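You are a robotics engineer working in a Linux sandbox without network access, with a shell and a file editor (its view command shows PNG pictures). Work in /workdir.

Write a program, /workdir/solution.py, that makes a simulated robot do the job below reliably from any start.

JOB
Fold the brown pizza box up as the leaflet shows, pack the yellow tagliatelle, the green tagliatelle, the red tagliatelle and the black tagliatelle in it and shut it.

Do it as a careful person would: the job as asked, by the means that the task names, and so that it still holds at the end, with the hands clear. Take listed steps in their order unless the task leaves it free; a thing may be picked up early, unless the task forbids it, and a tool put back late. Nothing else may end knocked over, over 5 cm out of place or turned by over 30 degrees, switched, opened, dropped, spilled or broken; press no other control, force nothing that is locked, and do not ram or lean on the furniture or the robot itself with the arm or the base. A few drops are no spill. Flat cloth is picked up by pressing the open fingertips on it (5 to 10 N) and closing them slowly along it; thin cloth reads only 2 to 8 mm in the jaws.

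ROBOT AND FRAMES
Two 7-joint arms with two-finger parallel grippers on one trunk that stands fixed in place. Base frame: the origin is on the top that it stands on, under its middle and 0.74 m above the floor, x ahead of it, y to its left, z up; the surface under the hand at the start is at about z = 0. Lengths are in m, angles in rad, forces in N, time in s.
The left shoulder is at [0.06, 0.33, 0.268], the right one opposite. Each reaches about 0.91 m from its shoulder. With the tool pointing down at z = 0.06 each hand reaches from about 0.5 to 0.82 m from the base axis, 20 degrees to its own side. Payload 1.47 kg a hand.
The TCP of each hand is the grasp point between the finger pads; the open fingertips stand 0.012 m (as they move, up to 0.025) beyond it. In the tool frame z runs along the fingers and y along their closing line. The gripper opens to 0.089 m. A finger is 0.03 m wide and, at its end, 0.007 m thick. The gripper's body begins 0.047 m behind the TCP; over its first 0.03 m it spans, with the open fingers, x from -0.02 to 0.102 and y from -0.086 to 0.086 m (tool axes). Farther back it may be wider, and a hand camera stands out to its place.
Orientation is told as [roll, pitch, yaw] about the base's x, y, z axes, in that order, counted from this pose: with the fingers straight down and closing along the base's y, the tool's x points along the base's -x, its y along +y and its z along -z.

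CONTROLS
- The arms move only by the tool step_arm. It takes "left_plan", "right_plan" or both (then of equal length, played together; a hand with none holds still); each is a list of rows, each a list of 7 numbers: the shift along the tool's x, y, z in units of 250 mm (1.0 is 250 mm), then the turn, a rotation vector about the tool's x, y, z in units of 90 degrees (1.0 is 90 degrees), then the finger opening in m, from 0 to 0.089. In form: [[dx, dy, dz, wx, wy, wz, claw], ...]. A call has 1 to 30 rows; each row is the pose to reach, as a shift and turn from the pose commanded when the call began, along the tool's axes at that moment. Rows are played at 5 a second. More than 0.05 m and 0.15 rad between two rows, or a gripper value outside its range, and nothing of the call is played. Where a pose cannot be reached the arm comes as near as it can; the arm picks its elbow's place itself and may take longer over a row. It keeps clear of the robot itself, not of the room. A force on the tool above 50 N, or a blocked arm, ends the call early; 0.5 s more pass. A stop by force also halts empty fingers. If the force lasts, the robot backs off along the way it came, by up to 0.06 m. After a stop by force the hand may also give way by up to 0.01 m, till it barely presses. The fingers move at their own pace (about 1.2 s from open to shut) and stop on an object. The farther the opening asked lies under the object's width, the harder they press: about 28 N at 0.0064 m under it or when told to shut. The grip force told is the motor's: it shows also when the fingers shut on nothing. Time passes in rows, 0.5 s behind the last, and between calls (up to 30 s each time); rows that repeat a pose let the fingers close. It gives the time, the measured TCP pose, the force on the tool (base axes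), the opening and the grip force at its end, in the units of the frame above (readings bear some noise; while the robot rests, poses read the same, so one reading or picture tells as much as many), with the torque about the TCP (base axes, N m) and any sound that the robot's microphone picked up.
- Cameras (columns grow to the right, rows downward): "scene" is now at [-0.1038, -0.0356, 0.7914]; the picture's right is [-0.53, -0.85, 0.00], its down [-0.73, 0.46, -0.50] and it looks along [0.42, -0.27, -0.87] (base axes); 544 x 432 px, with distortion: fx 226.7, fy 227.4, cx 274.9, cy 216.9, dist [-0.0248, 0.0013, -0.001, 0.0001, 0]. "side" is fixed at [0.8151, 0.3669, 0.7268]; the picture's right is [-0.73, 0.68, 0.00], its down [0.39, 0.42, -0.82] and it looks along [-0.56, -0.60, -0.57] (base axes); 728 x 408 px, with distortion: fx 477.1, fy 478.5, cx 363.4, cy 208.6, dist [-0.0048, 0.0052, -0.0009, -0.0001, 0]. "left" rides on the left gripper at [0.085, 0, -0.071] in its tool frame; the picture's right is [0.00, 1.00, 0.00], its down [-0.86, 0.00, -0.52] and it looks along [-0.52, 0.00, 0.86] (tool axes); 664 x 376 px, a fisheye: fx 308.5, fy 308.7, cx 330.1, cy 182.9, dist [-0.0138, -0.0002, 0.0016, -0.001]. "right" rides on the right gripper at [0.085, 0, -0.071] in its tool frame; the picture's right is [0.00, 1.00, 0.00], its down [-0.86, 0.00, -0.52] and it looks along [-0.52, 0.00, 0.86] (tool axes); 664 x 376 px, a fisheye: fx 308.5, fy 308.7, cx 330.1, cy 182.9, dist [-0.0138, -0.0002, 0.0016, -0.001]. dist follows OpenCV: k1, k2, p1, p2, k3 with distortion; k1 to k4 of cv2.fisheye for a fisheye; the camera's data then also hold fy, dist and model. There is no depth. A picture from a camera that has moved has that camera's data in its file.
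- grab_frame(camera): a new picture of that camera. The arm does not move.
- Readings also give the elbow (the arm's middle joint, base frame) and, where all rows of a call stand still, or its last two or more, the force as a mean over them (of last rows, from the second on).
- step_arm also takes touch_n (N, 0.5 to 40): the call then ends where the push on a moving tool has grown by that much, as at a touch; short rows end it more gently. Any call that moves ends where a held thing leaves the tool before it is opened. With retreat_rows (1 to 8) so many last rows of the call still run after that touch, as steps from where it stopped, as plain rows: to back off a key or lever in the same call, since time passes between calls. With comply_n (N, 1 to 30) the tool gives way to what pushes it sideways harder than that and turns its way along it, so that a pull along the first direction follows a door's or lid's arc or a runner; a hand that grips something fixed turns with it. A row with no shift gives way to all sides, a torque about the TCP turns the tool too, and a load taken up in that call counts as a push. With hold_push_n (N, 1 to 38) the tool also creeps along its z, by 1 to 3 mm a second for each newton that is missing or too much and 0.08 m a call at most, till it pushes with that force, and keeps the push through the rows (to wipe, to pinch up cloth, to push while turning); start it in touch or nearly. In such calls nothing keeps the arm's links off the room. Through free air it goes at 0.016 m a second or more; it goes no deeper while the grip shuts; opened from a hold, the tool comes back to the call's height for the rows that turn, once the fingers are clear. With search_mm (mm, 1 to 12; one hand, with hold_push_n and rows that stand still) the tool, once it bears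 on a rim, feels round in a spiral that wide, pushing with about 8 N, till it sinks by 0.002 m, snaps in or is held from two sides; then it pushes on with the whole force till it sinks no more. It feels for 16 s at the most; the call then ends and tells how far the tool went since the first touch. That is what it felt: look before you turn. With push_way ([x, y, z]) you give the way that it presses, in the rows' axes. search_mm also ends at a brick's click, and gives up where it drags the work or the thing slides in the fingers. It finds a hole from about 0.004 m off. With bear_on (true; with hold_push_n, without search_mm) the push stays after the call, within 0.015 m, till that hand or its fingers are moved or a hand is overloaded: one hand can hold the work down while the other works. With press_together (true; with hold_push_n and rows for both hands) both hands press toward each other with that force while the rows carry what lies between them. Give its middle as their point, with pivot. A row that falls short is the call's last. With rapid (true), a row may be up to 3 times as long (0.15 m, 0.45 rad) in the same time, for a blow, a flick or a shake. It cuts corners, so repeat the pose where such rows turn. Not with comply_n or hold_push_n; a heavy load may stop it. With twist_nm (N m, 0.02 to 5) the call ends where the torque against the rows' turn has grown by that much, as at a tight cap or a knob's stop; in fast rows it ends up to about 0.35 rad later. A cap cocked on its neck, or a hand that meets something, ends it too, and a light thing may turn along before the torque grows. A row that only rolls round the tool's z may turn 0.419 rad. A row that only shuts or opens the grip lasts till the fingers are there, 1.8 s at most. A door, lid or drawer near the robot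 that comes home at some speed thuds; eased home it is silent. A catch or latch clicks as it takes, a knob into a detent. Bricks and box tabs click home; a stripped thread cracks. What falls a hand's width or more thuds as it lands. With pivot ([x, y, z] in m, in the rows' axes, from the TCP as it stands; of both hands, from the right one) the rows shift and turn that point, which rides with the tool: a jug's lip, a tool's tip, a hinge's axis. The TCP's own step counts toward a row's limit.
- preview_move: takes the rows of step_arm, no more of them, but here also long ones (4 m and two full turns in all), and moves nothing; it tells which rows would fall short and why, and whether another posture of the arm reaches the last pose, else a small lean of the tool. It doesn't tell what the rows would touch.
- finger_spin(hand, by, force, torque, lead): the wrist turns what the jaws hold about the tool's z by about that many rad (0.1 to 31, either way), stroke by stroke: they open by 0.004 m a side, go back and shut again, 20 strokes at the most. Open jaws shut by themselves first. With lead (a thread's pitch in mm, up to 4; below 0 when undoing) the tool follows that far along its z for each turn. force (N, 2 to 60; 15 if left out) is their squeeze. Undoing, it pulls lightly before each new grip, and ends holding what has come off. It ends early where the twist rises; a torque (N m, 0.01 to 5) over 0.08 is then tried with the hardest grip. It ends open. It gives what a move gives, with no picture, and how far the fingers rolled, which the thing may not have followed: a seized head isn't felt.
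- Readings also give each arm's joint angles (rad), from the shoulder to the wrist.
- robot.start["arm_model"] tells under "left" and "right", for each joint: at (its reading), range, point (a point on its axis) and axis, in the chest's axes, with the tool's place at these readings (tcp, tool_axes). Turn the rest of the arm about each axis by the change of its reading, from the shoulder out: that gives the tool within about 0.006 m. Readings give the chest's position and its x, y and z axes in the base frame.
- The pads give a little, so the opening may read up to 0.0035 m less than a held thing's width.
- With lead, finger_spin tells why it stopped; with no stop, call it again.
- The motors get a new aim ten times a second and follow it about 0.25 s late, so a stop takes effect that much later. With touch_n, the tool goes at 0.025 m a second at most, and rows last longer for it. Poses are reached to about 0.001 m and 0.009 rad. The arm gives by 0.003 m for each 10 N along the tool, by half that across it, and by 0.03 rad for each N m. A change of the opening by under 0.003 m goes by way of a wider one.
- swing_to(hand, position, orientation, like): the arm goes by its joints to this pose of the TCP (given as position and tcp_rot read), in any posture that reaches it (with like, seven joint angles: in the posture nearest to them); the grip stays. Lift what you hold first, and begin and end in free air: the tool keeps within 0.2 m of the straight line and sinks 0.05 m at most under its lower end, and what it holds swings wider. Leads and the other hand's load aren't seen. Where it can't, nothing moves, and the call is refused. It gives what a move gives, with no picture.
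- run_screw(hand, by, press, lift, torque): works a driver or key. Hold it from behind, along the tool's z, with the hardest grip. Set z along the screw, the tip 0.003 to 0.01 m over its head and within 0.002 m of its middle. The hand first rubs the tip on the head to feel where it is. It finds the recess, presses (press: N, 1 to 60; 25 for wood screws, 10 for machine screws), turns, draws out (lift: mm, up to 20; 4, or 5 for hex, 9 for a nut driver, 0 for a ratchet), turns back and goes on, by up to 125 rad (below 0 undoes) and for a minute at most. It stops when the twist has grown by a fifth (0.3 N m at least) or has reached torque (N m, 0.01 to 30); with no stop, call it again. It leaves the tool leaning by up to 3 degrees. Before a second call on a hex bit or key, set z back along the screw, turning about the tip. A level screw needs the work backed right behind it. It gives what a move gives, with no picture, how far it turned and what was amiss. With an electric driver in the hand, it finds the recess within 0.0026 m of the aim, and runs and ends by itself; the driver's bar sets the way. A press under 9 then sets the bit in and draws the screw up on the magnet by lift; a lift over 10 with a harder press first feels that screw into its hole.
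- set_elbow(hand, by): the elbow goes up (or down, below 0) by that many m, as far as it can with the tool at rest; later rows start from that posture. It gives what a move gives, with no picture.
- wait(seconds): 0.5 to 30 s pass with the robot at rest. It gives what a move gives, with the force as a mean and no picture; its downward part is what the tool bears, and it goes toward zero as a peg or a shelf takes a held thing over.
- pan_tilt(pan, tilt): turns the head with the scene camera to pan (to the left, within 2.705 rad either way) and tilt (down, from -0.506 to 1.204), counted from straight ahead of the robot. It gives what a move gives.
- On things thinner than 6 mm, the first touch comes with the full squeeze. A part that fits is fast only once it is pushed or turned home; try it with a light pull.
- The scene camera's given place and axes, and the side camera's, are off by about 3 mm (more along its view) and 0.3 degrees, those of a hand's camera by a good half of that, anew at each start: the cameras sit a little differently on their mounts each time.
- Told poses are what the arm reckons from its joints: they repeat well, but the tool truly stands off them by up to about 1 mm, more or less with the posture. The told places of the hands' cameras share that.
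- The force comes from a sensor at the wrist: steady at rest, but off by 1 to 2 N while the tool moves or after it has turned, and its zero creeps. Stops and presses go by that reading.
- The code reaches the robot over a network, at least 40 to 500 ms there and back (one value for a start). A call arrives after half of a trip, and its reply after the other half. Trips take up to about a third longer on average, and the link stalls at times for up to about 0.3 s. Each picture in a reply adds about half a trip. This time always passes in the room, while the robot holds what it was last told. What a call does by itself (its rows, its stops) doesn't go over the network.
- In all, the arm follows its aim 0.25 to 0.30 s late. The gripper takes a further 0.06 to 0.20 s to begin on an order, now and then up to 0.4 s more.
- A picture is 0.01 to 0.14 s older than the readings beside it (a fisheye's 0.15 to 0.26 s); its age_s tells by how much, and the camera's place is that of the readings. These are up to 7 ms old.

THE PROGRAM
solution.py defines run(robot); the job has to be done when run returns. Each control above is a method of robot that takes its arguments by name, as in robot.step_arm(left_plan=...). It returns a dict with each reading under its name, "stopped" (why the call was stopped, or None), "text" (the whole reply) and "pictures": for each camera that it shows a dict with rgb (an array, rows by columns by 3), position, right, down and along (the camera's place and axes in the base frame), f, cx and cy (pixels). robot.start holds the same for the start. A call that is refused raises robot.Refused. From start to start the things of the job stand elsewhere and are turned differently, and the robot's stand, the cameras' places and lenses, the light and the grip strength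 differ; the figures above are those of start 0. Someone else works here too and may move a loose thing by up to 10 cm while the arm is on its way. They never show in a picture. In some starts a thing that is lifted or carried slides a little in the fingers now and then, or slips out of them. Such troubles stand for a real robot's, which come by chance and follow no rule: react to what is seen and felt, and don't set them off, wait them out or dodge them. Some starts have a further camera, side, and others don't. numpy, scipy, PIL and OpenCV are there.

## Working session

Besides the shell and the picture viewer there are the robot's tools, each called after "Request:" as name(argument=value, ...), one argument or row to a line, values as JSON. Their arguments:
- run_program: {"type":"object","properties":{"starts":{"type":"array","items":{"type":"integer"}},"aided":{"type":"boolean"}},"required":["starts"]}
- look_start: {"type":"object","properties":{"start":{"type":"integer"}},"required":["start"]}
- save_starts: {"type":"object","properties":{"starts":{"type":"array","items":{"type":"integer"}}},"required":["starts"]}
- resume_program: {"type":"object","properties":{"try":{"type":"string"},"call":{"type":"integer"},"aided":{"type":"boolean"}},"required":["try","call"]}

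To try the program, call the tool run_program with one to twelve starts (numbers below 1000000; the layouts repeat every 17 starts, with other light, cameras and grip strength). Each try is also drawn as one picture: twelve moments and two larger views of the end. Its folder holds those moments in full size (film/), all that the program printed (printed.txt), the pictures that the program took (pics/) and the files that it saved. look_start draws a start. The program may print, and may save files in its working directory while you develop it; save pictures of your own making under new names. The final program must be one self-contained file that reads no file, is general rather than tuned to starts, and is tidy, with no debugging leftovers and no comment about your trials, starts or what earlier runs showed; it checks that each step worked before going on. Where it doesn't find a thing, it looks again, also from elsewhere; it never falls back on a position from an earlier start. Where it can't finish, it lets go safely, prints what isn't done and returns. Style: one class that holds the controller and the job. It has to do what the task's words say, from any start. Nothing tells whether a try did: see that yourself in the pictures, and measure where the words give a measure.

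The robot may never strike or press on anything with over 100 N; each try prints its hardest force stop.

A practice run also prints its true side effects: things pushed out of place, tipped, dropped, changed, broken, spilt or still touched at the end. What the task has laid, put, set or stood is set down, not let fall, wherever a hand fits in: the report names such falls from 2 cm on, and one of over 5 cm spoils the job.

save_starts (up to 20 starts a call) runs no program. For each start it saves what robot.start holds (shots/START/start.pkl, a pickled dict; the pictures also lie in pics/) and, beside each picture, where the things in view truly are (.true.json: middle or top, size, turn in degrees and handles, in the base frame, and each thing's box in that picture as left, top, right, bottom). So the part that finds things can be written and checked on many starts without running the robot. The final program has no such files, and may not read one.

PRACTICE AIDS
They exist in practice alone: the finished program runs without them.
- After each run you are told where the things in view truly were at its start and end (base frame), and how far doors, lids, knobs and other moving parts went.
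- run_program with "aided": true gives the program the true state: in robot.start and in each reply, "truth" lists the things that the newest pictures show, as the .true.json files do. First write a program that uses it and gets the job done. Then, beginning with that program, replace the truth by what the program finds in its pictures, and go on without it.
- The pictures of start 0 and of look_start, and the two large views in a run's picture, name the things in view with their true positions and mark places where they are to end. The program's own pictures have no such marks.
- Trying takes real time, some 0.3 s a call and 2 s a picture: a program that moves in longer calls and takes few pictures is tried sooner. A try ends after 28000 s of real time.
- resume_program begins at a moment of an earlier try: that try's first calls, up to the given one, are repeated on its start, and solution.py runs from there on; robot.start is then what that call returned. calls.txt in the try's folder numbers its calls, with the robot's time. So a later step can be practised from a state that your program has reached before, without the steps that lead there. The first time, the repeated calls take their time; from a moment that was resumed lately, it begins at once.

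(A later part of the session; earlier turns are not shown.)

```bash
cd /workdir; cat src/g_run.py; cat dev/final.py; cat dev/ld.py; cat /tmp/ed1.py; sed -n 1,317p src/a_head.py
```

```text
    # ---- the job ----

    def is_folded(self, name):
        if name == "back wall":
            return outlines(HOME, self.folds)["lid"][:, 2].max() > LID_CLEAR
        return all(self.folds[key] > angle - SLACK[key.split()[-1]] for key, angle in RESTS[name].items())

    def took(self, name):
        """Looks whether a step has taken, and more thoroughly if it seems not to or if it is the last one."""
        self.look("after")
        if name == "lid" or not self.is_folded(name):
            self.inspect()
        if not self.is_folded(name):
            return False
        self.folds.update(RESTS[name])
        self.touched = set()
        return True

    def fold(self, names, later):
        """Does the steps of one stage, the handiest first, and does again those that didn't take."""
        for _ in range(len(names) + 6):
            if "lid" in names and not self.is_folded("back wall"):
                self.done.remove("back wall")
                self.fold(("back wall",), names)
            try:
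                name, task, plans = self.make_room([name for name in names if name not in self.done], later)
                if self.do_step(name, task, plans) and self.took(name):
                    self.done.append(name)
            except Hitch as hitch:
                self.log("HITCH", hitch)
                self.retreat()
                self.inspect()
            if set(names) <= set(self.done):
                return
        raise Hitch("could not fold the " + " and the ".join(name for name in names if name not in self.done))

    def pack(self, colour):
        """Sets a nest down in the box; one that fell or that lies badly is taken up again."""
        if colour not in self.nests:
            self.seek_nest(colour, self.views("scene"))
        for _ in range(8):
            try:
                self.make_room([colour], STAGES[-1])
                self.put(colour, *self.pick(colour))
                set_down = True
            except Hitch as hitch:
                self.log("HITCH", hitch)
                self.retreat()
                set_down = False
            self.seek_nest(colour, self.look("packed"))
            if set_down and np.abs(seen_from(self.place, self.nests[colour])).max() < 0.055:
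                self.done.append(colour)
                return
        raise Hitch(f"could not pack the {colour} tagliatelle")

    def run(self):
        try:
            self.survey()
            for names, later in zip(STAGES[:-1], STAGES[1:]):
                self.fold(names, later)
            for colour in NEST_SPOTS:
                self.pack(colour)
            self.fold(STAGES[-1], ())
            print("The box is folded, packed and shut.")
        except Hitch as hitch:
            self.retreat()
            print(f"Not finished: {hitch}.")
"""Builds the clean solution.py."""
import re,glob,ast,sys
s=''.join(open(f).read() for f in sorted(glob.glob('/workdir/src/*.py')))
s=s.replace('self.log("HITCH", hitch)','print(f"Looking again, as {hitch}.")')
s=''.join(l for l in s.splitlines(True) if not re.match(r'\s*self\.(log|trace|peek)\(',l))
for a,b in [('self.look("inspect", ','self.look('),('def look(self, tag, ','def look(self, '),('def stayed(self, tag)','def stayed(self)'),
            ('self.look("before " + tag)','self.look()'),('        return np.sqrt(np.diag(covariance)[:3])\n',''),(' as refusal:',':'),
            ('for cost, tilt, plan in sorted','for _, tilt, plan in sorted')]:
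    assert a in s,a; s=s.replace(a,b)
s=re.sub(r'self\.look\("\w+"\)','self.look()',s); s=re.sub(r'self\.stayed\(("\w+"|name)\)','self.stayed()',s)
s+='\n\ndef run(robot):\n    PizzaBoxJob(robot).run()\n'
ast.parse(s); open(sys.argv[1] if sys.argv[1:] else '/workdir/solution.py','w').write(s); print(len(s.splitlines()),'lines')
import sys,glob,pickle,os
os.environ['OMP_NUM_THREADS']='1'
exec(compile(''.join(open(f).read() for f in sorted(glob.glob('/workdir/src/*.py'))),'src','exec'))
np.set_printoptions(linewidth=200,suppress=True,precision=3)
def short(n): return ''.join(w[0] for w in n.split()).upper()
class Off(PizzaBoxJob):
    def __init__(s): s.tries=Counter()
    def trace(s,*a): pass
    def log(s,*a,**k): pass
def load(f,which='before'):
    d=pickle.load(open(f,'rb')); j=Off()
    for k,v in d[which].items(): setattr(j,k,v)
    views=[]
    for cam,pic,clear in d['shots']:
        pic={**pic,'rgb':cv2.imdecode(pic['rgb'],1)}; h,w=pic['rgb'].shape[:2]
        views.append(j.view(cam,pic,np.unpackbits(clear)[:h*w].reshape(h,w)>0))
    return j,views,d
exec(open('/workdir/dev/model.py').read())
def loadj(f,which='after'):
    j,views,d=load(f,which); j.now=d['now']; j.vias={}; j.trail=[]; j.shunned=[np.full(7,np.inf)]; j.heard=''
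    st={**d['now'],'arm_model':ARM_MODEL}; j.arms={h:read_arm(st,h) for h in HANDS}; j.aim={h:j.pose(h) for h in HANDS}; j.map_room()
    return j,views,d
def diag(j,hand,strokes):
    arm=j.arms[hand]
    keys = np.unique(np.linspace(0, len(strokes[0]) - 1, 8).round().astype(int))
    p, rot, gap = (np.array([[stroke[k][i] for k in keys] for stroke in strokes]) for i in range(3))
    able = np.flatnonzero(j.room_gap(hand_balls(p, rot, gap), HAND_RADII).min(1) > 0)
    q = backward(arm, p[able, 0, None], rot[able, 0, None], np.linspace(-2.85, 2.85, 20))
    which = np.broadcast_to(able[:, None], q.shape[:-1]).ravel(); q=q.reshape(-1,7); n0=(j.joint_room(hand, q) > 0.1).sum()
    good = (j.joint_room(hand, q) > 0.1) & (np.abs(q[:, 1]) < 1.25) & (np.abs(q[:, 2]) < 1.9)
    which,q=which[good],q[good]; path=[q]
    if not len(q): print(' ',hand,'able',len(able),'none',n0); return
    for k in range(1,len(keys)): path.append(follow(arm,path[-1],p[which,k],rot[which,k]))
    path=np.stack(path,1); tcp,axes,links,_=forward(arm,path)
    balls=np.concatenate([links,hand_balls(tcp,axes,gap[which])],-2)
    clear,room=j.arm_gap(hand,balls),j.joint_room(hand,path).min(1); conv=np.linalg.norm(tcp-p[which],axis=-1).max(1)<0.002
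    lo,hi=arm['range'].T; viol=((path<lo+0.08)|(path>hi-0.08)).any(1).sum(0)
    print(' ',hand,'able',len(able),'ik',n0,len(q),'clear',(clear>0).sum(0),'room',(room>0.08).sum(),'conv',conv.sum(),'all',((clear.min(1)>0)&(room>0.08)&conv).sum(),'viol',viol)
import re
def sub(f,a,b,n=1):
    s=open('/workdir/src/'+f).read(); assert s.count(a)>=1,(f,a); assert n!=1 or s.count(a)==1,(f,a,s.count(a)); open('/workdir/src/'+f,'w').write(s.replace(a,b))
def cut(f,a,b,new):
    s=open('/workdir/src/'+f).read(); i=s.index(a); k=s.index(b,i) if b else len(s); open('/workdir/src/'+f,'w').write(s[:i]+new+s[k:])
"""Folds a pizza box from its flat blank, packs four pasta nests in it and shuts it.

Lengths are in m. A pose is (TCP, tool axes, opening), a place on the table is (x, y, yaw), and the
box's folds are in degrees from flat. The box frame has its origin under the middle of the base,
y toward the lid and z up.
"""
import itertools
import re
from collections import Counter, namedtuple

import cv2
import numpy as np
from scipy import linalg, ndimage, sparse
from scipy.spatial.transform import Rotation

HANDS = ("left", "right")
OTHER = {"left": "right", "right": "left"}
X, Y, Z = np.eye(3)
HOME = np.zeros(3)
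TOOL_DOWN = np.diag([-1.0, 1.0, -1.0])
WIDE = 0.0888
ELBOW_RANGE = (0.66, 2.95)

CARD = 0.003
WALL_HEIGHT = 0.0565
HOLD_FORCE = 38
DWELL = 7
# Card springs back, so each kind of flap is bent to the first angle in order to rest at the second.
BENDS = {"side": (158, 88), "ear": (163, 84), "wing": (160, 91), "flap": (115, 66)}
STAGES = (("right side", "left side"),
          ("right front ear", "right back ear", "left back ear", "left front ear"),
          ("inner wall",),
          ("right lid wing", "left lid wing", "lid flap"),
          ("back wall",),
          ("lid",))
RESTS = {name: {name: BENDS[name.split()[-1]][1]} for stage in STAGES for name in stage if name.split()[-1] in BENDS}
RESTS.update({"inner wall": {"front wall": 90, "wall top": 81, "inner wall": 99}, "back wall": {"back wall": 20},
              "lid": {"back wall": 88, "lid": 94, "lid flap": 86}})
EAR_SPLAY = (-5, -20, -33)
LID_LAG, LID_CLEAR = -38, 0.04
SWEEPS = {"right side": {"right side": 150}, "left side": {"left side": 150},
          "back wall": {"back wall": 88, "lid": LID_LAG}, "lid": {"back wall": 90}}
SLACK = {"side": 12, "ear": 15, "wing": 9, "flap": 15, "wall": 10, "top": 10, "lid": 8}
# What a step may have left behind.
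FOLD_GUESSES = [{name: angle} for name in RESTS if name.split()[-1] in BENDS for angle in (0, 25, 45, 65, 85)]
FOLD_GUESSES += [{name: angle} for name in RESTS if "ear" in name for angle in (-20, -45, -70)]
FOLD_GUESSES += [{"back wall": angle} for angle in (0, 12, 25, 35)]
FOLD_GUESSES += [dict(zip(RESTS["inner wall"], angles))
                 for angles in ((0, 0, 0), (0, 0, 30), (10, 0, 50), (29, 1, 56), (48, 3, 66), (50, 40, 68), (90, 81, 99))]
FOLD_GUESSES += [dict(zip(RESTS["lid"], angles)) for angles in (
    *itertools.product((10, 25, 40, 55, 70), (-5, 15, 35, 55), (66,)), (88, 55, 66), (88, 75, 66), (88, 80, 0), (88, 85, 86), (88, 94, 86))]
RIM_WEIGHT, PRIOR, EDGE_NOISE, MOUNT_DRIFT = 25, 60, 0.002, 0.15
CAMERAS = ("left", "right", "scene", "side")
LENS, LENS_TILT = np.array([0.085, 0, -0.071]), 0.544
LOOKOUTS = [(0.3, -0.42), (0.3, 0.2), (0.2, -0.12), (0.48, -0.3), (0.2, -0.6), (0.5, 0.1), (0.3, 0.4), (0.45, -0.55)]
HEADROOM = 0.29
MOUNT_DOUBT = np.outer([0.6, 0.6, 1, 1], [0.003, 0.003, 0.004, 0.005, 0.005, 0.005]).ravel()
FRONT_EDGE, FRONT_FLAP = np.array([0, -0.1534, 0]), 0.0526
ROLL_GRIPS = list(itertools.product((1, -1), (0, 0.35, -0.35)))
FLAP_TILTS = (0, -0.3, 0.3)
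NEST_TILTS = (0, -0.3, 0.3, -0.55, 0.55)
TUCK_GRIPS = list(itertools.product((1, -1), (-0.5, -0.25, 0, 0.25, 0.5), (False, True)))
DRAG_SLIP = 1.27
EASY, HARD = 2.2, 5.0
SQUEEZES = (0.0, 0.01, 0.02)
NEST_GRIP = 0.049
NEST_SPOTS = {"yellow": (0.039, 0.037), "green": (-0.039, 0.037), "red": (0.039, -0.037), "black": (-0.039, -0.037)}
NEST_RADIUS, NEST_HEIGHT, BOARD = 0.027, 0.021, 0.012
LEAFLET = (0.42, 0.193, 0.265)
LEAFLET_LEAN = np.radians(30)

# Tints (log of red and of blue over green), counted from the table's.
TINTS = {"table": (0, 0), "card": (0.33, -0.12), "paper": (0.18, 0.15), "floor": (0.24, 0.04), "tray": (-0.22, -0.08),
         "yellow": (0.36, -0.48), "green": (0.01, -0.38), "red": (0.9, -0.15)}

# The map of the table top.
CELL = 0.01
MAP = np.stack(np.meshgrid(np.arange(-75, 105) * CELL, np.arange(-100, 100) * CELL, 0.0, indexing="ij"), -1)[:, :, 0]

# One of the hands plays one of the strokes while the other presses with one of the holds, if there are any.
# The sweep is where the card passes.
Task = namedtuple("Task", "strokes holds push sweep handicap hands", defaults=(0.0, HANDS))
Plan = namedtuple("Plan", "cost hand stroke goals hold", defaults=(None,))
Way = namedtuple("Way", "cost stroke posture balls")
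# A view is a picture sorted into layers by colour. A sheet is what a view tells about one thing, laid on the table.
View = namedtuple("View", "camera picture layers weight")
Sheet = namedtuple("Sheet", "eye corner cell area rims", defaults=(None,))


class Hitch(Exception):
    """A step could not be carried through."""


def mirrored(points):
    return [(-x, y) for x, y in reversed(points)]


def symmetric(points):
    return points + mirrored(points)


def blank_panels():
    """The blank, lying flat: name -> (parent, point on the crease, way outward, outline)."""
    side = [(91.6, -93.2), (144.6, -93.2), (144.6, 93.2), (91.6, 93.2)]
    back_ear = [(94, 93.2), (142, 93.2), (142, 139), (129, 152), (94, 152)]
    front_ear = [(x, -y) for x, y in reversed(back_ear)]
    wing = [(86.9, 155), (103, 159), (117, 170), (127, 187), (131, 205), (131, 306), (86.9, 324)]
    inner = [(33, -206), (33, -209), (68, -209), (68, -206), (87, -206), (87, -156.7)]
    panels = {
        "base": (None, (0, 0), X, symmetric([(91.6, -96.5), (91.6, 96.5)])),
        "front wall": ("base", (0, -96.5), -Y, symmetric([(91.6, -150.1), (91.6, -96.5)])),
        "wall top": ("front wall", (0, -150.1), -Y, symmetric([(87, -156.7), (87, -150.1)])),
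        "inner wall": ("wall top", (0, -156.7), -Y, symmetric(inner)),
        "back wall": ("base", (0, 96.5), Y, symmetric([(91.6, 96.5), (91.6, 149.7)])),
        "lid": ("back wall", (0, 149.7), Y, symmetric([(86.9, 149.7), (86.9, 333)])),
        "lid flap": ("lid", (0, 333), Y, symmetric([(82, 333), (70, 377)])),
    }
    for name, sign, flip in (("right", 1, list), ("left", -1, mirrored)):
        panels[name + " side"] = ("base", (sign * 91.6, 0), sign * X, flip(side))
        panels[name + " front ear"] = (name + " side", (sign * 118, -93.2), -Y, flip(front_ear))
        panels[name + " back ear"] = (name + " side", (sign * 118, 93.2), Y, flip(back_ear))
        panels[name + " lid wing"] = ("lid", (sign * 86.9, 255), sign * X, flip(wing))

    def metres(points):
        points = np.array(points, float) / 1000
        return np.concatenate([points, np.full(points.shape[:-1] + (1,), CARD / 2)], -1)

    return {name: (parent, metres(crease), out, metres(outline))
            for name, (parent, crease, out, outline) in panels.items()}


PANELS = blank_panels()
FOLDS = list(PANELS)[1:]

# The robot's fixed parts as capsules: both ends and the radius.
TRUNK = [((0, 0, 0), (0, 0, 0.01), 0.055), ((-0.08, 0, 0.08), (0.06, 0, 0.08), 0.03),
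         ((0, 0, 0.1), (-0.1, 0, 0.75), 0.028), ((-0.1, -0.03, 0.78), (-0.1, 0.03, 0.78), 0.07)]


def unit(v):
    v = np.asarray(v, float)
    return v / np.linalg.norm(v, axis=-1, keepdims=True)


def dot(a, b):
    return np.sum(a * b, -1)


def apply(rot, v):
    return (rot @ np.asarray(v, float)[..., None])[..., 0]


def inverse(rot):
    return np.swapaxes(rot, -1, -2)


def wrap(angle):
    return (angle + np.pi) % (2 * np.pi) - np.pi


def turn(axis, angle):
    """Rotation matrices about unit axes; both arguments broadcast."""
    angle = np.asarray(angle, float)[..., None, None]
    cross = np.cross(np.asarray(axis, float)[..., None, :], -np.eye(3))
    return np.eye(3) + np.sin(angle) * cross + (1 - np.cos(angle)) * (cross @ cross)


def angle_about(axis, a, b):
    return np.arctan2(dot(axis, np.cross(a, b)), dot(a, b) - dot(a, axis) * dot(b, axis))


def turns_meeting(axis, v, w, value):
    """Both angles t for which turn(axis, t) @ v has the given dot product with w (nan if none)."""
    along = dot(axis, v) * dot(axis, w)
    a, b = dot(v, w) - along, dot(np.cross(axis, v), w)
    with np.errstate(invalid="ignore", divide="ignore"):
        spread = np.arccos((value - along) / np.hypot(a, b))
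    return np.arctan2(b, a) + np.stack([spread, -spread])


def upright(closing):
    """The tool's axes with the fingers straight down and closing along the given way."""
    return np.column_stack([np.cross(closing, -Z), closing, -Z])


def fingertip(gap):
    """How far the fingertips stand beyond the TCP at this opening."""
    return np.interp(gap, [0, 0.02, 0.04, 0.06, 0.075, 0.089], [0.0242, 0.025, 0.0239, 0.0208, 0.017, 0.012])


def tip_pose(point, rot, gap, finger=0):
    """The pose (TCP, axes, opening) that puts a fingertip's pad side, or the middle of both, at a point."""
    return np.asarray(point, float) - rot @ [0, finger * gap / 2, fingertip(gap)], rot, gap


def touching(point, normal, rot):
    """The pose in which the shut fingertips meet a surface with this normal at a point."""
    return tip_pose(point + rot[:, :2] @ (np.tanh(6 * normal @ rot[:, :2]) * [0.015, 0.007]), rot, 0.0)


def raised(pose, by):
    return pose[0] + by * Z, pose[1], pose[2]


def close(pose, other):
    return np.linalg.norm(pose[0] - other[0]) < 0.008 and np.abs(pose[1] - other[1]).max() < 0.08


def placed(place, pose):
    """A pose given in the box frame, for the box at place (x, y, yaw)."""
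    rot = turn(Z, place[2])
    return rot @ pose[0] + [place[0], place[1], 0], rot @ pose[1], pose[2]


def seen_from(place, points):
    """Points of the base frame in the frame of a place."""
    return (points - [place[0], place[1], 0]) @ turn(Z, place[2])


def between(poses, step, turn_step):
    """The poses that follow the first one, filled in so that no step is longer than given."""
    out = []
    for (p0, r0, _), (p1, r1, gap) in zip(poses, poses[1:]):
        spin = Rotation.from_matrix(r0.T @ r1).as_rotvec()
        count = max(1, int(np.ceil(max(np.linalg.norm(p1 - p0) / step, np.linalg.norm(spin) / turn_step) - 1e-6)))
        for share in np.arange(1, count + 1) / count:
            out.append((p0 + (p1 - p0) * share, r0 @ Rotation.from_rotvec(spin * share).as_matrix(), gap))
    return out


def panel_frames(place, folds):
    """Each panel's rotation and shift from the flat blank to the base frame."""
    frames = {}
    for name, (parent, crease, out, _) in PANELS.items():
        if parent is None:
            frames[name] = turn(Z, place[2]), np.array([place[0], place[1], 0.0])
        else:
            rot, shift = frames[parent]
            bend = turn(np.cross(out, Z), np.radians(folds.get(name, 0.0)))
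            frames[name] = rot @ bend, shift + rot @ (crease - bend @ crease)
    return frames


def outlines(place, folds):
    """Each panel's corners in the base frame."""
    return {name: PANELS[name][3] @ rot.T + shift for name, (rot, shift) in panel_frames(place, folds).items()}


def subdivided(outline, step):
    """Points along a closed outline, at most a step apart."""
    return np.vstack([np.linspace(a, b, int(np.linalg.norm(b - a) / step) + 1, endpoint=False)
                      for a, b in zip(outline, np.roll(outline, -1, 0))])


def box_gap(place, folds, points, radii, level=0.0):
    """The gap from each set of balls to a level over the table and to the panels that stand up."""
    distance = points[..., 2] - level
    for name, (rot, shift) in panel_frames(place, folds).items():
        outline = PANELS[name][3]
        if (outline @ rot.T + shift)[:, 2].max() > 0.015:
            local = (points - shift) @ rot
            outside = local - np.clip(local, outline.min(0), outline.max(0))
            distance = np.minimum(distance, np.linalg.norm(outside, axis=-1))
    return (distance - radii).min(-1)


def leaflet_distance(place, points):
    """The distance to the wedge that the leaflet and its stand take up."""
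    across, deep, high = np.moveaxis(seen_from(place, points), -1, 0)
    deep = deep + LEAFLET[1] / 2
    face = high * np.sin(LEAFLET_LEAN) - deep * np.cos(LEAFLET_LEAN)
    out = np.stack([np.abs(across) - LEAFLET[0] / 2, np.maximum(face, -deep),
                    np.maximum(high - LEAFLET[2], deep - LEAFLET[1])])
    return np.maximum(np.linalg.norm(np.maximum(out[:2], 0), axis=0) + np.minimum(out[:2].max(0), 0), out[2])


def sample(grid, points, cell=CELL):
    """Values at the given points of a grid that begins at the map's corner."""
    index = np.moveaxis((points - MAP[0, 0]) / cell, -1, 0)[:grid.ndim]
    return ndimage.map_coordinates(grid, index.reshape(grid.ndim, -1), order=1, mode="nearest").reshape(index.shape[1:])


def capsule_distance(points, a, b):
    a, span = np.asarray(a, float), np.subtract(b, a)
    share = np.clip((points - a) @ span / (span @ span), 0, 1)
    return np.linalg.norm(points - a - share[..., None] * span, axis=-1)


def crowding(gap):
    """The cost of passing something at this distance."""
    return 2.0 * (np.maximum(0, 0.03 - gap) / 0.03) ** 2


def fairly_ranked(costs, groups):
    """The order of some costs, in which no group takes all the first ranks."""
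    order = np.lexsort((costs, groups))
    rank = np.arange(len(order)) - np.searchsorted(groups[order], groups[order])
    return order[np.argsort(costs[order] + 0.15 * rank)]


def hand_balls(p, rot, gap):
    """Centres of the balls that cover a hand; their radii are HAND_RADII."""
    gap = np.broadcast_to(gap, p.shape[:-1])[..., None, None]
    local = HAND_BALLS[:, :3] + gap * HAND_BALLS[:, 3:6]
    return p[..., None, :] + local @ inverse(rot)


# Balls over a hand, in the tool frame: centre, its shift for each metre of opening, radius.
HAND_BALLS = np.array(
    [(0, s * 0.002, 0.010, 0, s * 0.5, -0.12, 0.014) for s in (1, -1)]
    + [(0, s * 0.008, -0.018, 0, s * 0.5, -0.12, 0.019) for s in (1, -1)]
    + [(0, s * 0.034, -0.052, 0, s * 0.37, -0.08, 0.021) for s in (1, -1)]
    + [(0, s * 0.022, -0.082, 0, 0, 0, 0.037) for s in (1, -1)]
    + [(0, 0, z, 0, 0, 0, 0.046) for z in (-0.12, -0.16, -0.2)]
    + [(0.089, 0, -0.08, 0, 0, 0, 0.026), (0.055, 0, -0.1, 0, 0, 0, 0.018)])
HAND_RADII = HAND_BALLS[:, 6]
FINGER_BALLS = np.array(list(itertools.product((-0.009, 0.009), (-1, 1), (-0.005, -0.017, -0.029, -0.041))))
```

```bash
cd /workdir; grep -n "def key_poses" -A16 src/*.py; grep -n "def climb" -A22 src/b_see.py; cat dev/aid.py | head -70; cat dev/x0.py; grep -c . runs/072_start125/trace.txt; grep -n "inspect" runs/072_start125/trace.txt | head -20;  grep -n "inspect" runs/072_start123/trace.txt | head
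```

```text
src/b_kin.py:79:def key_poses(path, count=9):
src/b_kin.py-80-    """The numbers of some poses that stand for a path: its ends, and those farthest from the others."""
src/b_kin.py-81-    points = np.array([np.r_[p, p - 0.25 * rot[:, 2], 0.1 * rot[:, 0]] for p, rot, _ in path])
src/b_kin.py-82-    apart = np.linalg.norm(points[:, None] - points, axis=-1) + 1e-6 * (1 - np.eye(len(path)))
src/b_kin.py-83-    keys = sorted({0, len(path) - 1})
src/b_kin.py-84-    while len(keys) < min(count, len(path)):
src/b_kin.py-85-        keys.append(apart[keys].min(0).argmax())
src/b_kin.py-86-    return sorted(keys)
src/b_kin.py-87-
src/b_kin.py-88-
src/b_kin.py-89-def swing_time(path):
src/b_kin.py-90-    return sum(1 + np.abs(b - a).max() for a, b in zip(path, path[1:]))
110:def climb(score, start, steps, rounds):
111-    """The nearest summit of a score, found by trying each value in turn in ever smaller steps."""
112-    best, top = np.array(start, float), score(np.array(start, float))
113-    for scale in 0.5 ** np.arange(rounds):
114-        for _ in range(3):
115-            before = top
116-            for step in scale * steps:
117-                for sign in (1, -1):
118-                    origin = top
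119-                    while (value := score(best + sign * step)) > top:
120-                        best, top = best + sign * step, value
121-                    if top > origin:
122-                        break
123-            if top == before:
124-                break
125-    return best, top
126-
127-
128-def standing(solids, place):
129-    return solids @ turn(Z, place[2]).T + place * [1, 1, 0]
130-
131-
132-def locate(sheets, solids):


import time,pickle,json
np.set_printoptions(linewidth=200,suppress=True,precision=3)
def short(n): return ''.join(w[0] for w in n.split()).upper()
class Dev(PizzaBoxJob):
    """Logging and the truth beside the job."""
    verbose=False; record=True; loud=False
    def __init__(s,robot):
        if 'arm_model' not in robot.start: robot.start['arm_model']=ARM_MODEL
        super().__init__(robot)
        s.known={}; s.tfolds=dict(s.folds); s.tplace=None; s.t0=time.time(); s.shots=0; s.fake=type(robot).__name__=='Fake'; s.last={}
        s.digest(robot.start.get('truth',[]))
    def log(s,*a,when=True):
        if not when: return
        if s.fake or s.loud: print('%.0f'%s.now['clock'],*a)
        else: open('trace.txt','a').write(' '.join(map(str,('%.0f !'%s.now['clock'],)+a))+'\n')
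    def trace(s,*a):
        if s.verbose: s.log('  ',*a)
        elif not s.fake: open('trace.txt','a').write(' '.join(map(str,('%.0f'%s.now['clock'],)+a))+'\n')
    def digest(s,truth):
        d={t['name']:t for t in truth}; s.known.update(d)
        for k,t in d.items():
            if 'now' in t: s.tfolds[k[16:]]=t['now']
        if 'brown pizza box' in d:
            b=d['brown pizza box']; o=np.array(b['centre'][:2]); yaw=np.radians(b['yaw']); num=den=0
            fr=panel_frames((0,0,0),s.tfolds)
            for k,t in d.items():
                n=k[16:]
                if 'pivot' in t and n in('lid flap','lid','wall top','back wall','front wall'):
                    R,sh=fr[n]; m=(R@PANELS[n][1]+sh)[:2]; v=np.array(t['pivot'][:2])-o; w=m@m
                    if w>0.005: num+=w*np.clip(wrap(np.arctan2(v[1],v[0])-np.arctan2(m[1],m[0])-yaw),-0.012,0.012); den+=w
            yaw+=num/(den+0.005)
            if s.tplace is not None: yaw=s.tplace[2]+wrap(yaw-s.tplace[2])
            s.tplace=np.array([*o,yaw])
        return d
    def snap(s,cams):
        pics={}; truth=[]
        for c in cams:
            r=s.robot.grab_frame(camera=c); truth+=r.get('truth',[]); pics.update(r.get('pictures',{}))
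        s.digest(truth); return pics,truth
    def changes(s):
        out=' '.join('%s=%.0f'%(short(k),v) for k,v in s.tfolds.items() if abs(v-s.last.get(k,0))>1.6)
        s.last.update({k:v for k,v in s.tfolds.items() if abs(v-s.last.get(k,0))>1.6}); return out
    def peek(s,tag,cam):
        if s.fake or 'truth' not in s.robot.start: return
        s.snap((cam,)); s.trace(' ',tag,s.changes(),'F',s.force(cam).round() if cam in HANDS else '')
    def state(s):
        return dict(q={h:s.joints(h).tolist() for h in HANDS},gap={h:s.aim[h][2] for h in HANDS},place=np.array(s.place).tolist(),folds=dict(s.folds),leaflet=np.array(s.leaflet).tolist(),table=np.array(s.table).tolist(),
                    nests={k:list(v) for k,v in s.nests.items()},tplace=np.array(s.tplace).tolist(),tfolds=dict(s.tfolds),clock=s.now['clock'],known=s.known)
class Seeing(Dev):
    """The real thing; the truth, if there is any, is only logged."""
    def __init__(s,robot):
        super().__init__(robot); s.aided='truth' in robot.start; s.recent=[]; s.errs=[]
    def shot(s,camera,picture=None):
        if picture is None:
            r=s.robot.grab_frame(camera=camera); s.digest(r.get('truth',[])); picture=r['pictures'][camera]
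        out=super().shot(camera,picture); s.recent.append((camera,{**picture,'rgb':cv2.imencode('.png',picture['rgb'])[1]},np.packbits(out[2])))
        return out
    def belief(s):
        return pickle.loads(pickle.dumps({k:getattr(s,k) for k in KEEP}))
    def fit_box(s,views):
        before=s.belief(); sd=super().fit_box(views); s.sd=sd*[1000,1000,57.3]; s.before=before; return sd
    def dump(s,tag,n):
        if s.record: pickle.dump(dict(tag=tag,shots=s.recent[-n:],before=s.before,after=s.belief(),now={k:v for k,v in s.now.items() if k not in('pictures','truth')},tplace=s.tplace,tfolds=dict(s.tfolds),known=s.known),open('look%03d.pkl'%s.shots,'wb'))
        s.recent=s.recent[-3:]; s.shots+=1
        d=(s.place-s.before['place'])*[1000,1000,57.3]; moved='moved %s'%d.round(1) if np.abs(d*[1,1,4]).max()>(6 if tag.startswith('before') else 14) and tag!='survey' else ''
        if s.aided:
            e=np.r_[seen_from(s.tplace,s.place*[1,1,0])[:2]*1000,np.degrees(wrap(s.place[2]-s.tplace[2]))]; s.errs.append(e)
            bad=' '.join('%s %.0f/%.0f'%(short(k),v,s.tfolds[k]) for k,v in s.folds.items() if abs(v-s.tfolds[k])>(20 if 'ear' in k else 8))
def run(robot):
    j=(Aided if type(robot).__name__=='Fake' else Seeing)(robot); j.run(); print('real',round(time.time()-j.t0),'sim',round(j.now['clock']))
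    if getattr(j,'errs',None): print('rms',np.sqrt((np.array(j.errs)**2).mean(0)))
399
51:139 !  look 8 inspect RFE=-1 LFE=3 moved [20.  15.2  6.5]  
72:204 !  look 13 inspect    
226:660 !  look 41 inspect WT=78 LLW=90 moved [  44.3 -210.6   14.5] ERR [-137.5    3.7  -95.7] 
367:875 !  look 64 inspect BW=-3 LF=53 moved [ 13.  -27.2   0. ] ERR [  7.6 247.9 177.8] BAD FW 90/52 WT 81/44 IW 99/73 L 0/19 LF 66/53
375:902 !  look 66 inspect   ERR [  8.  252.5 178.5] BAD FW 90/52 WT 81/44 IW 99/73 L 0/19 LF 66/53
383:929 !  look 68 inspect   ERR [  8.2 250.8 178.4] BAD FW 90/52 WT 81/44 IW 99/73 L 0/19 LF 66/53
391:956 !  look 70 inspect   ERR [  9.1 250.9 178.4] BAD FW 90/52 WT 81/44 IW 99/73 L 0/19 LF 66/53
399:982 !  look 72 inspect   ERR [  8.9 253.3 178.5] BAD FW 90/52 WT 81/44 IW 99/73 L 0/19 LF 66/53
110:324 !  look 18 inspect LS=90 moved [38.  -3.6 21. ]  BAD LS 80/90
286:922 !  look 48 inspect WT=79 moved [34.  38.4 59.3] ERR [ -22.3  208.1 -175.1] BAD BW -9/24 LS 109/90
346:1013 !  look 53 inspect  moved [118.7  11.6 -12.4] ERR [166.6  63.6 175.1] BAD BW -226/-22 L 71/-10 LF 66/49 LS 109/90
441:1027 !  look 54 inspect  moved [ 79.3 -26.3  -2.8] ERR [244.7  93.  172.3] BAD BW -254/-22 L 95/-10 LF 66/49 LS 109/90
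536:1042 !  look 55 inspect  moved [-1221.     -0.1   116.2] ERR [-704.1 -675.4  -71.5] BAD BW -254/-22 L 95/-10 LF 66/49 LS 109/90
```

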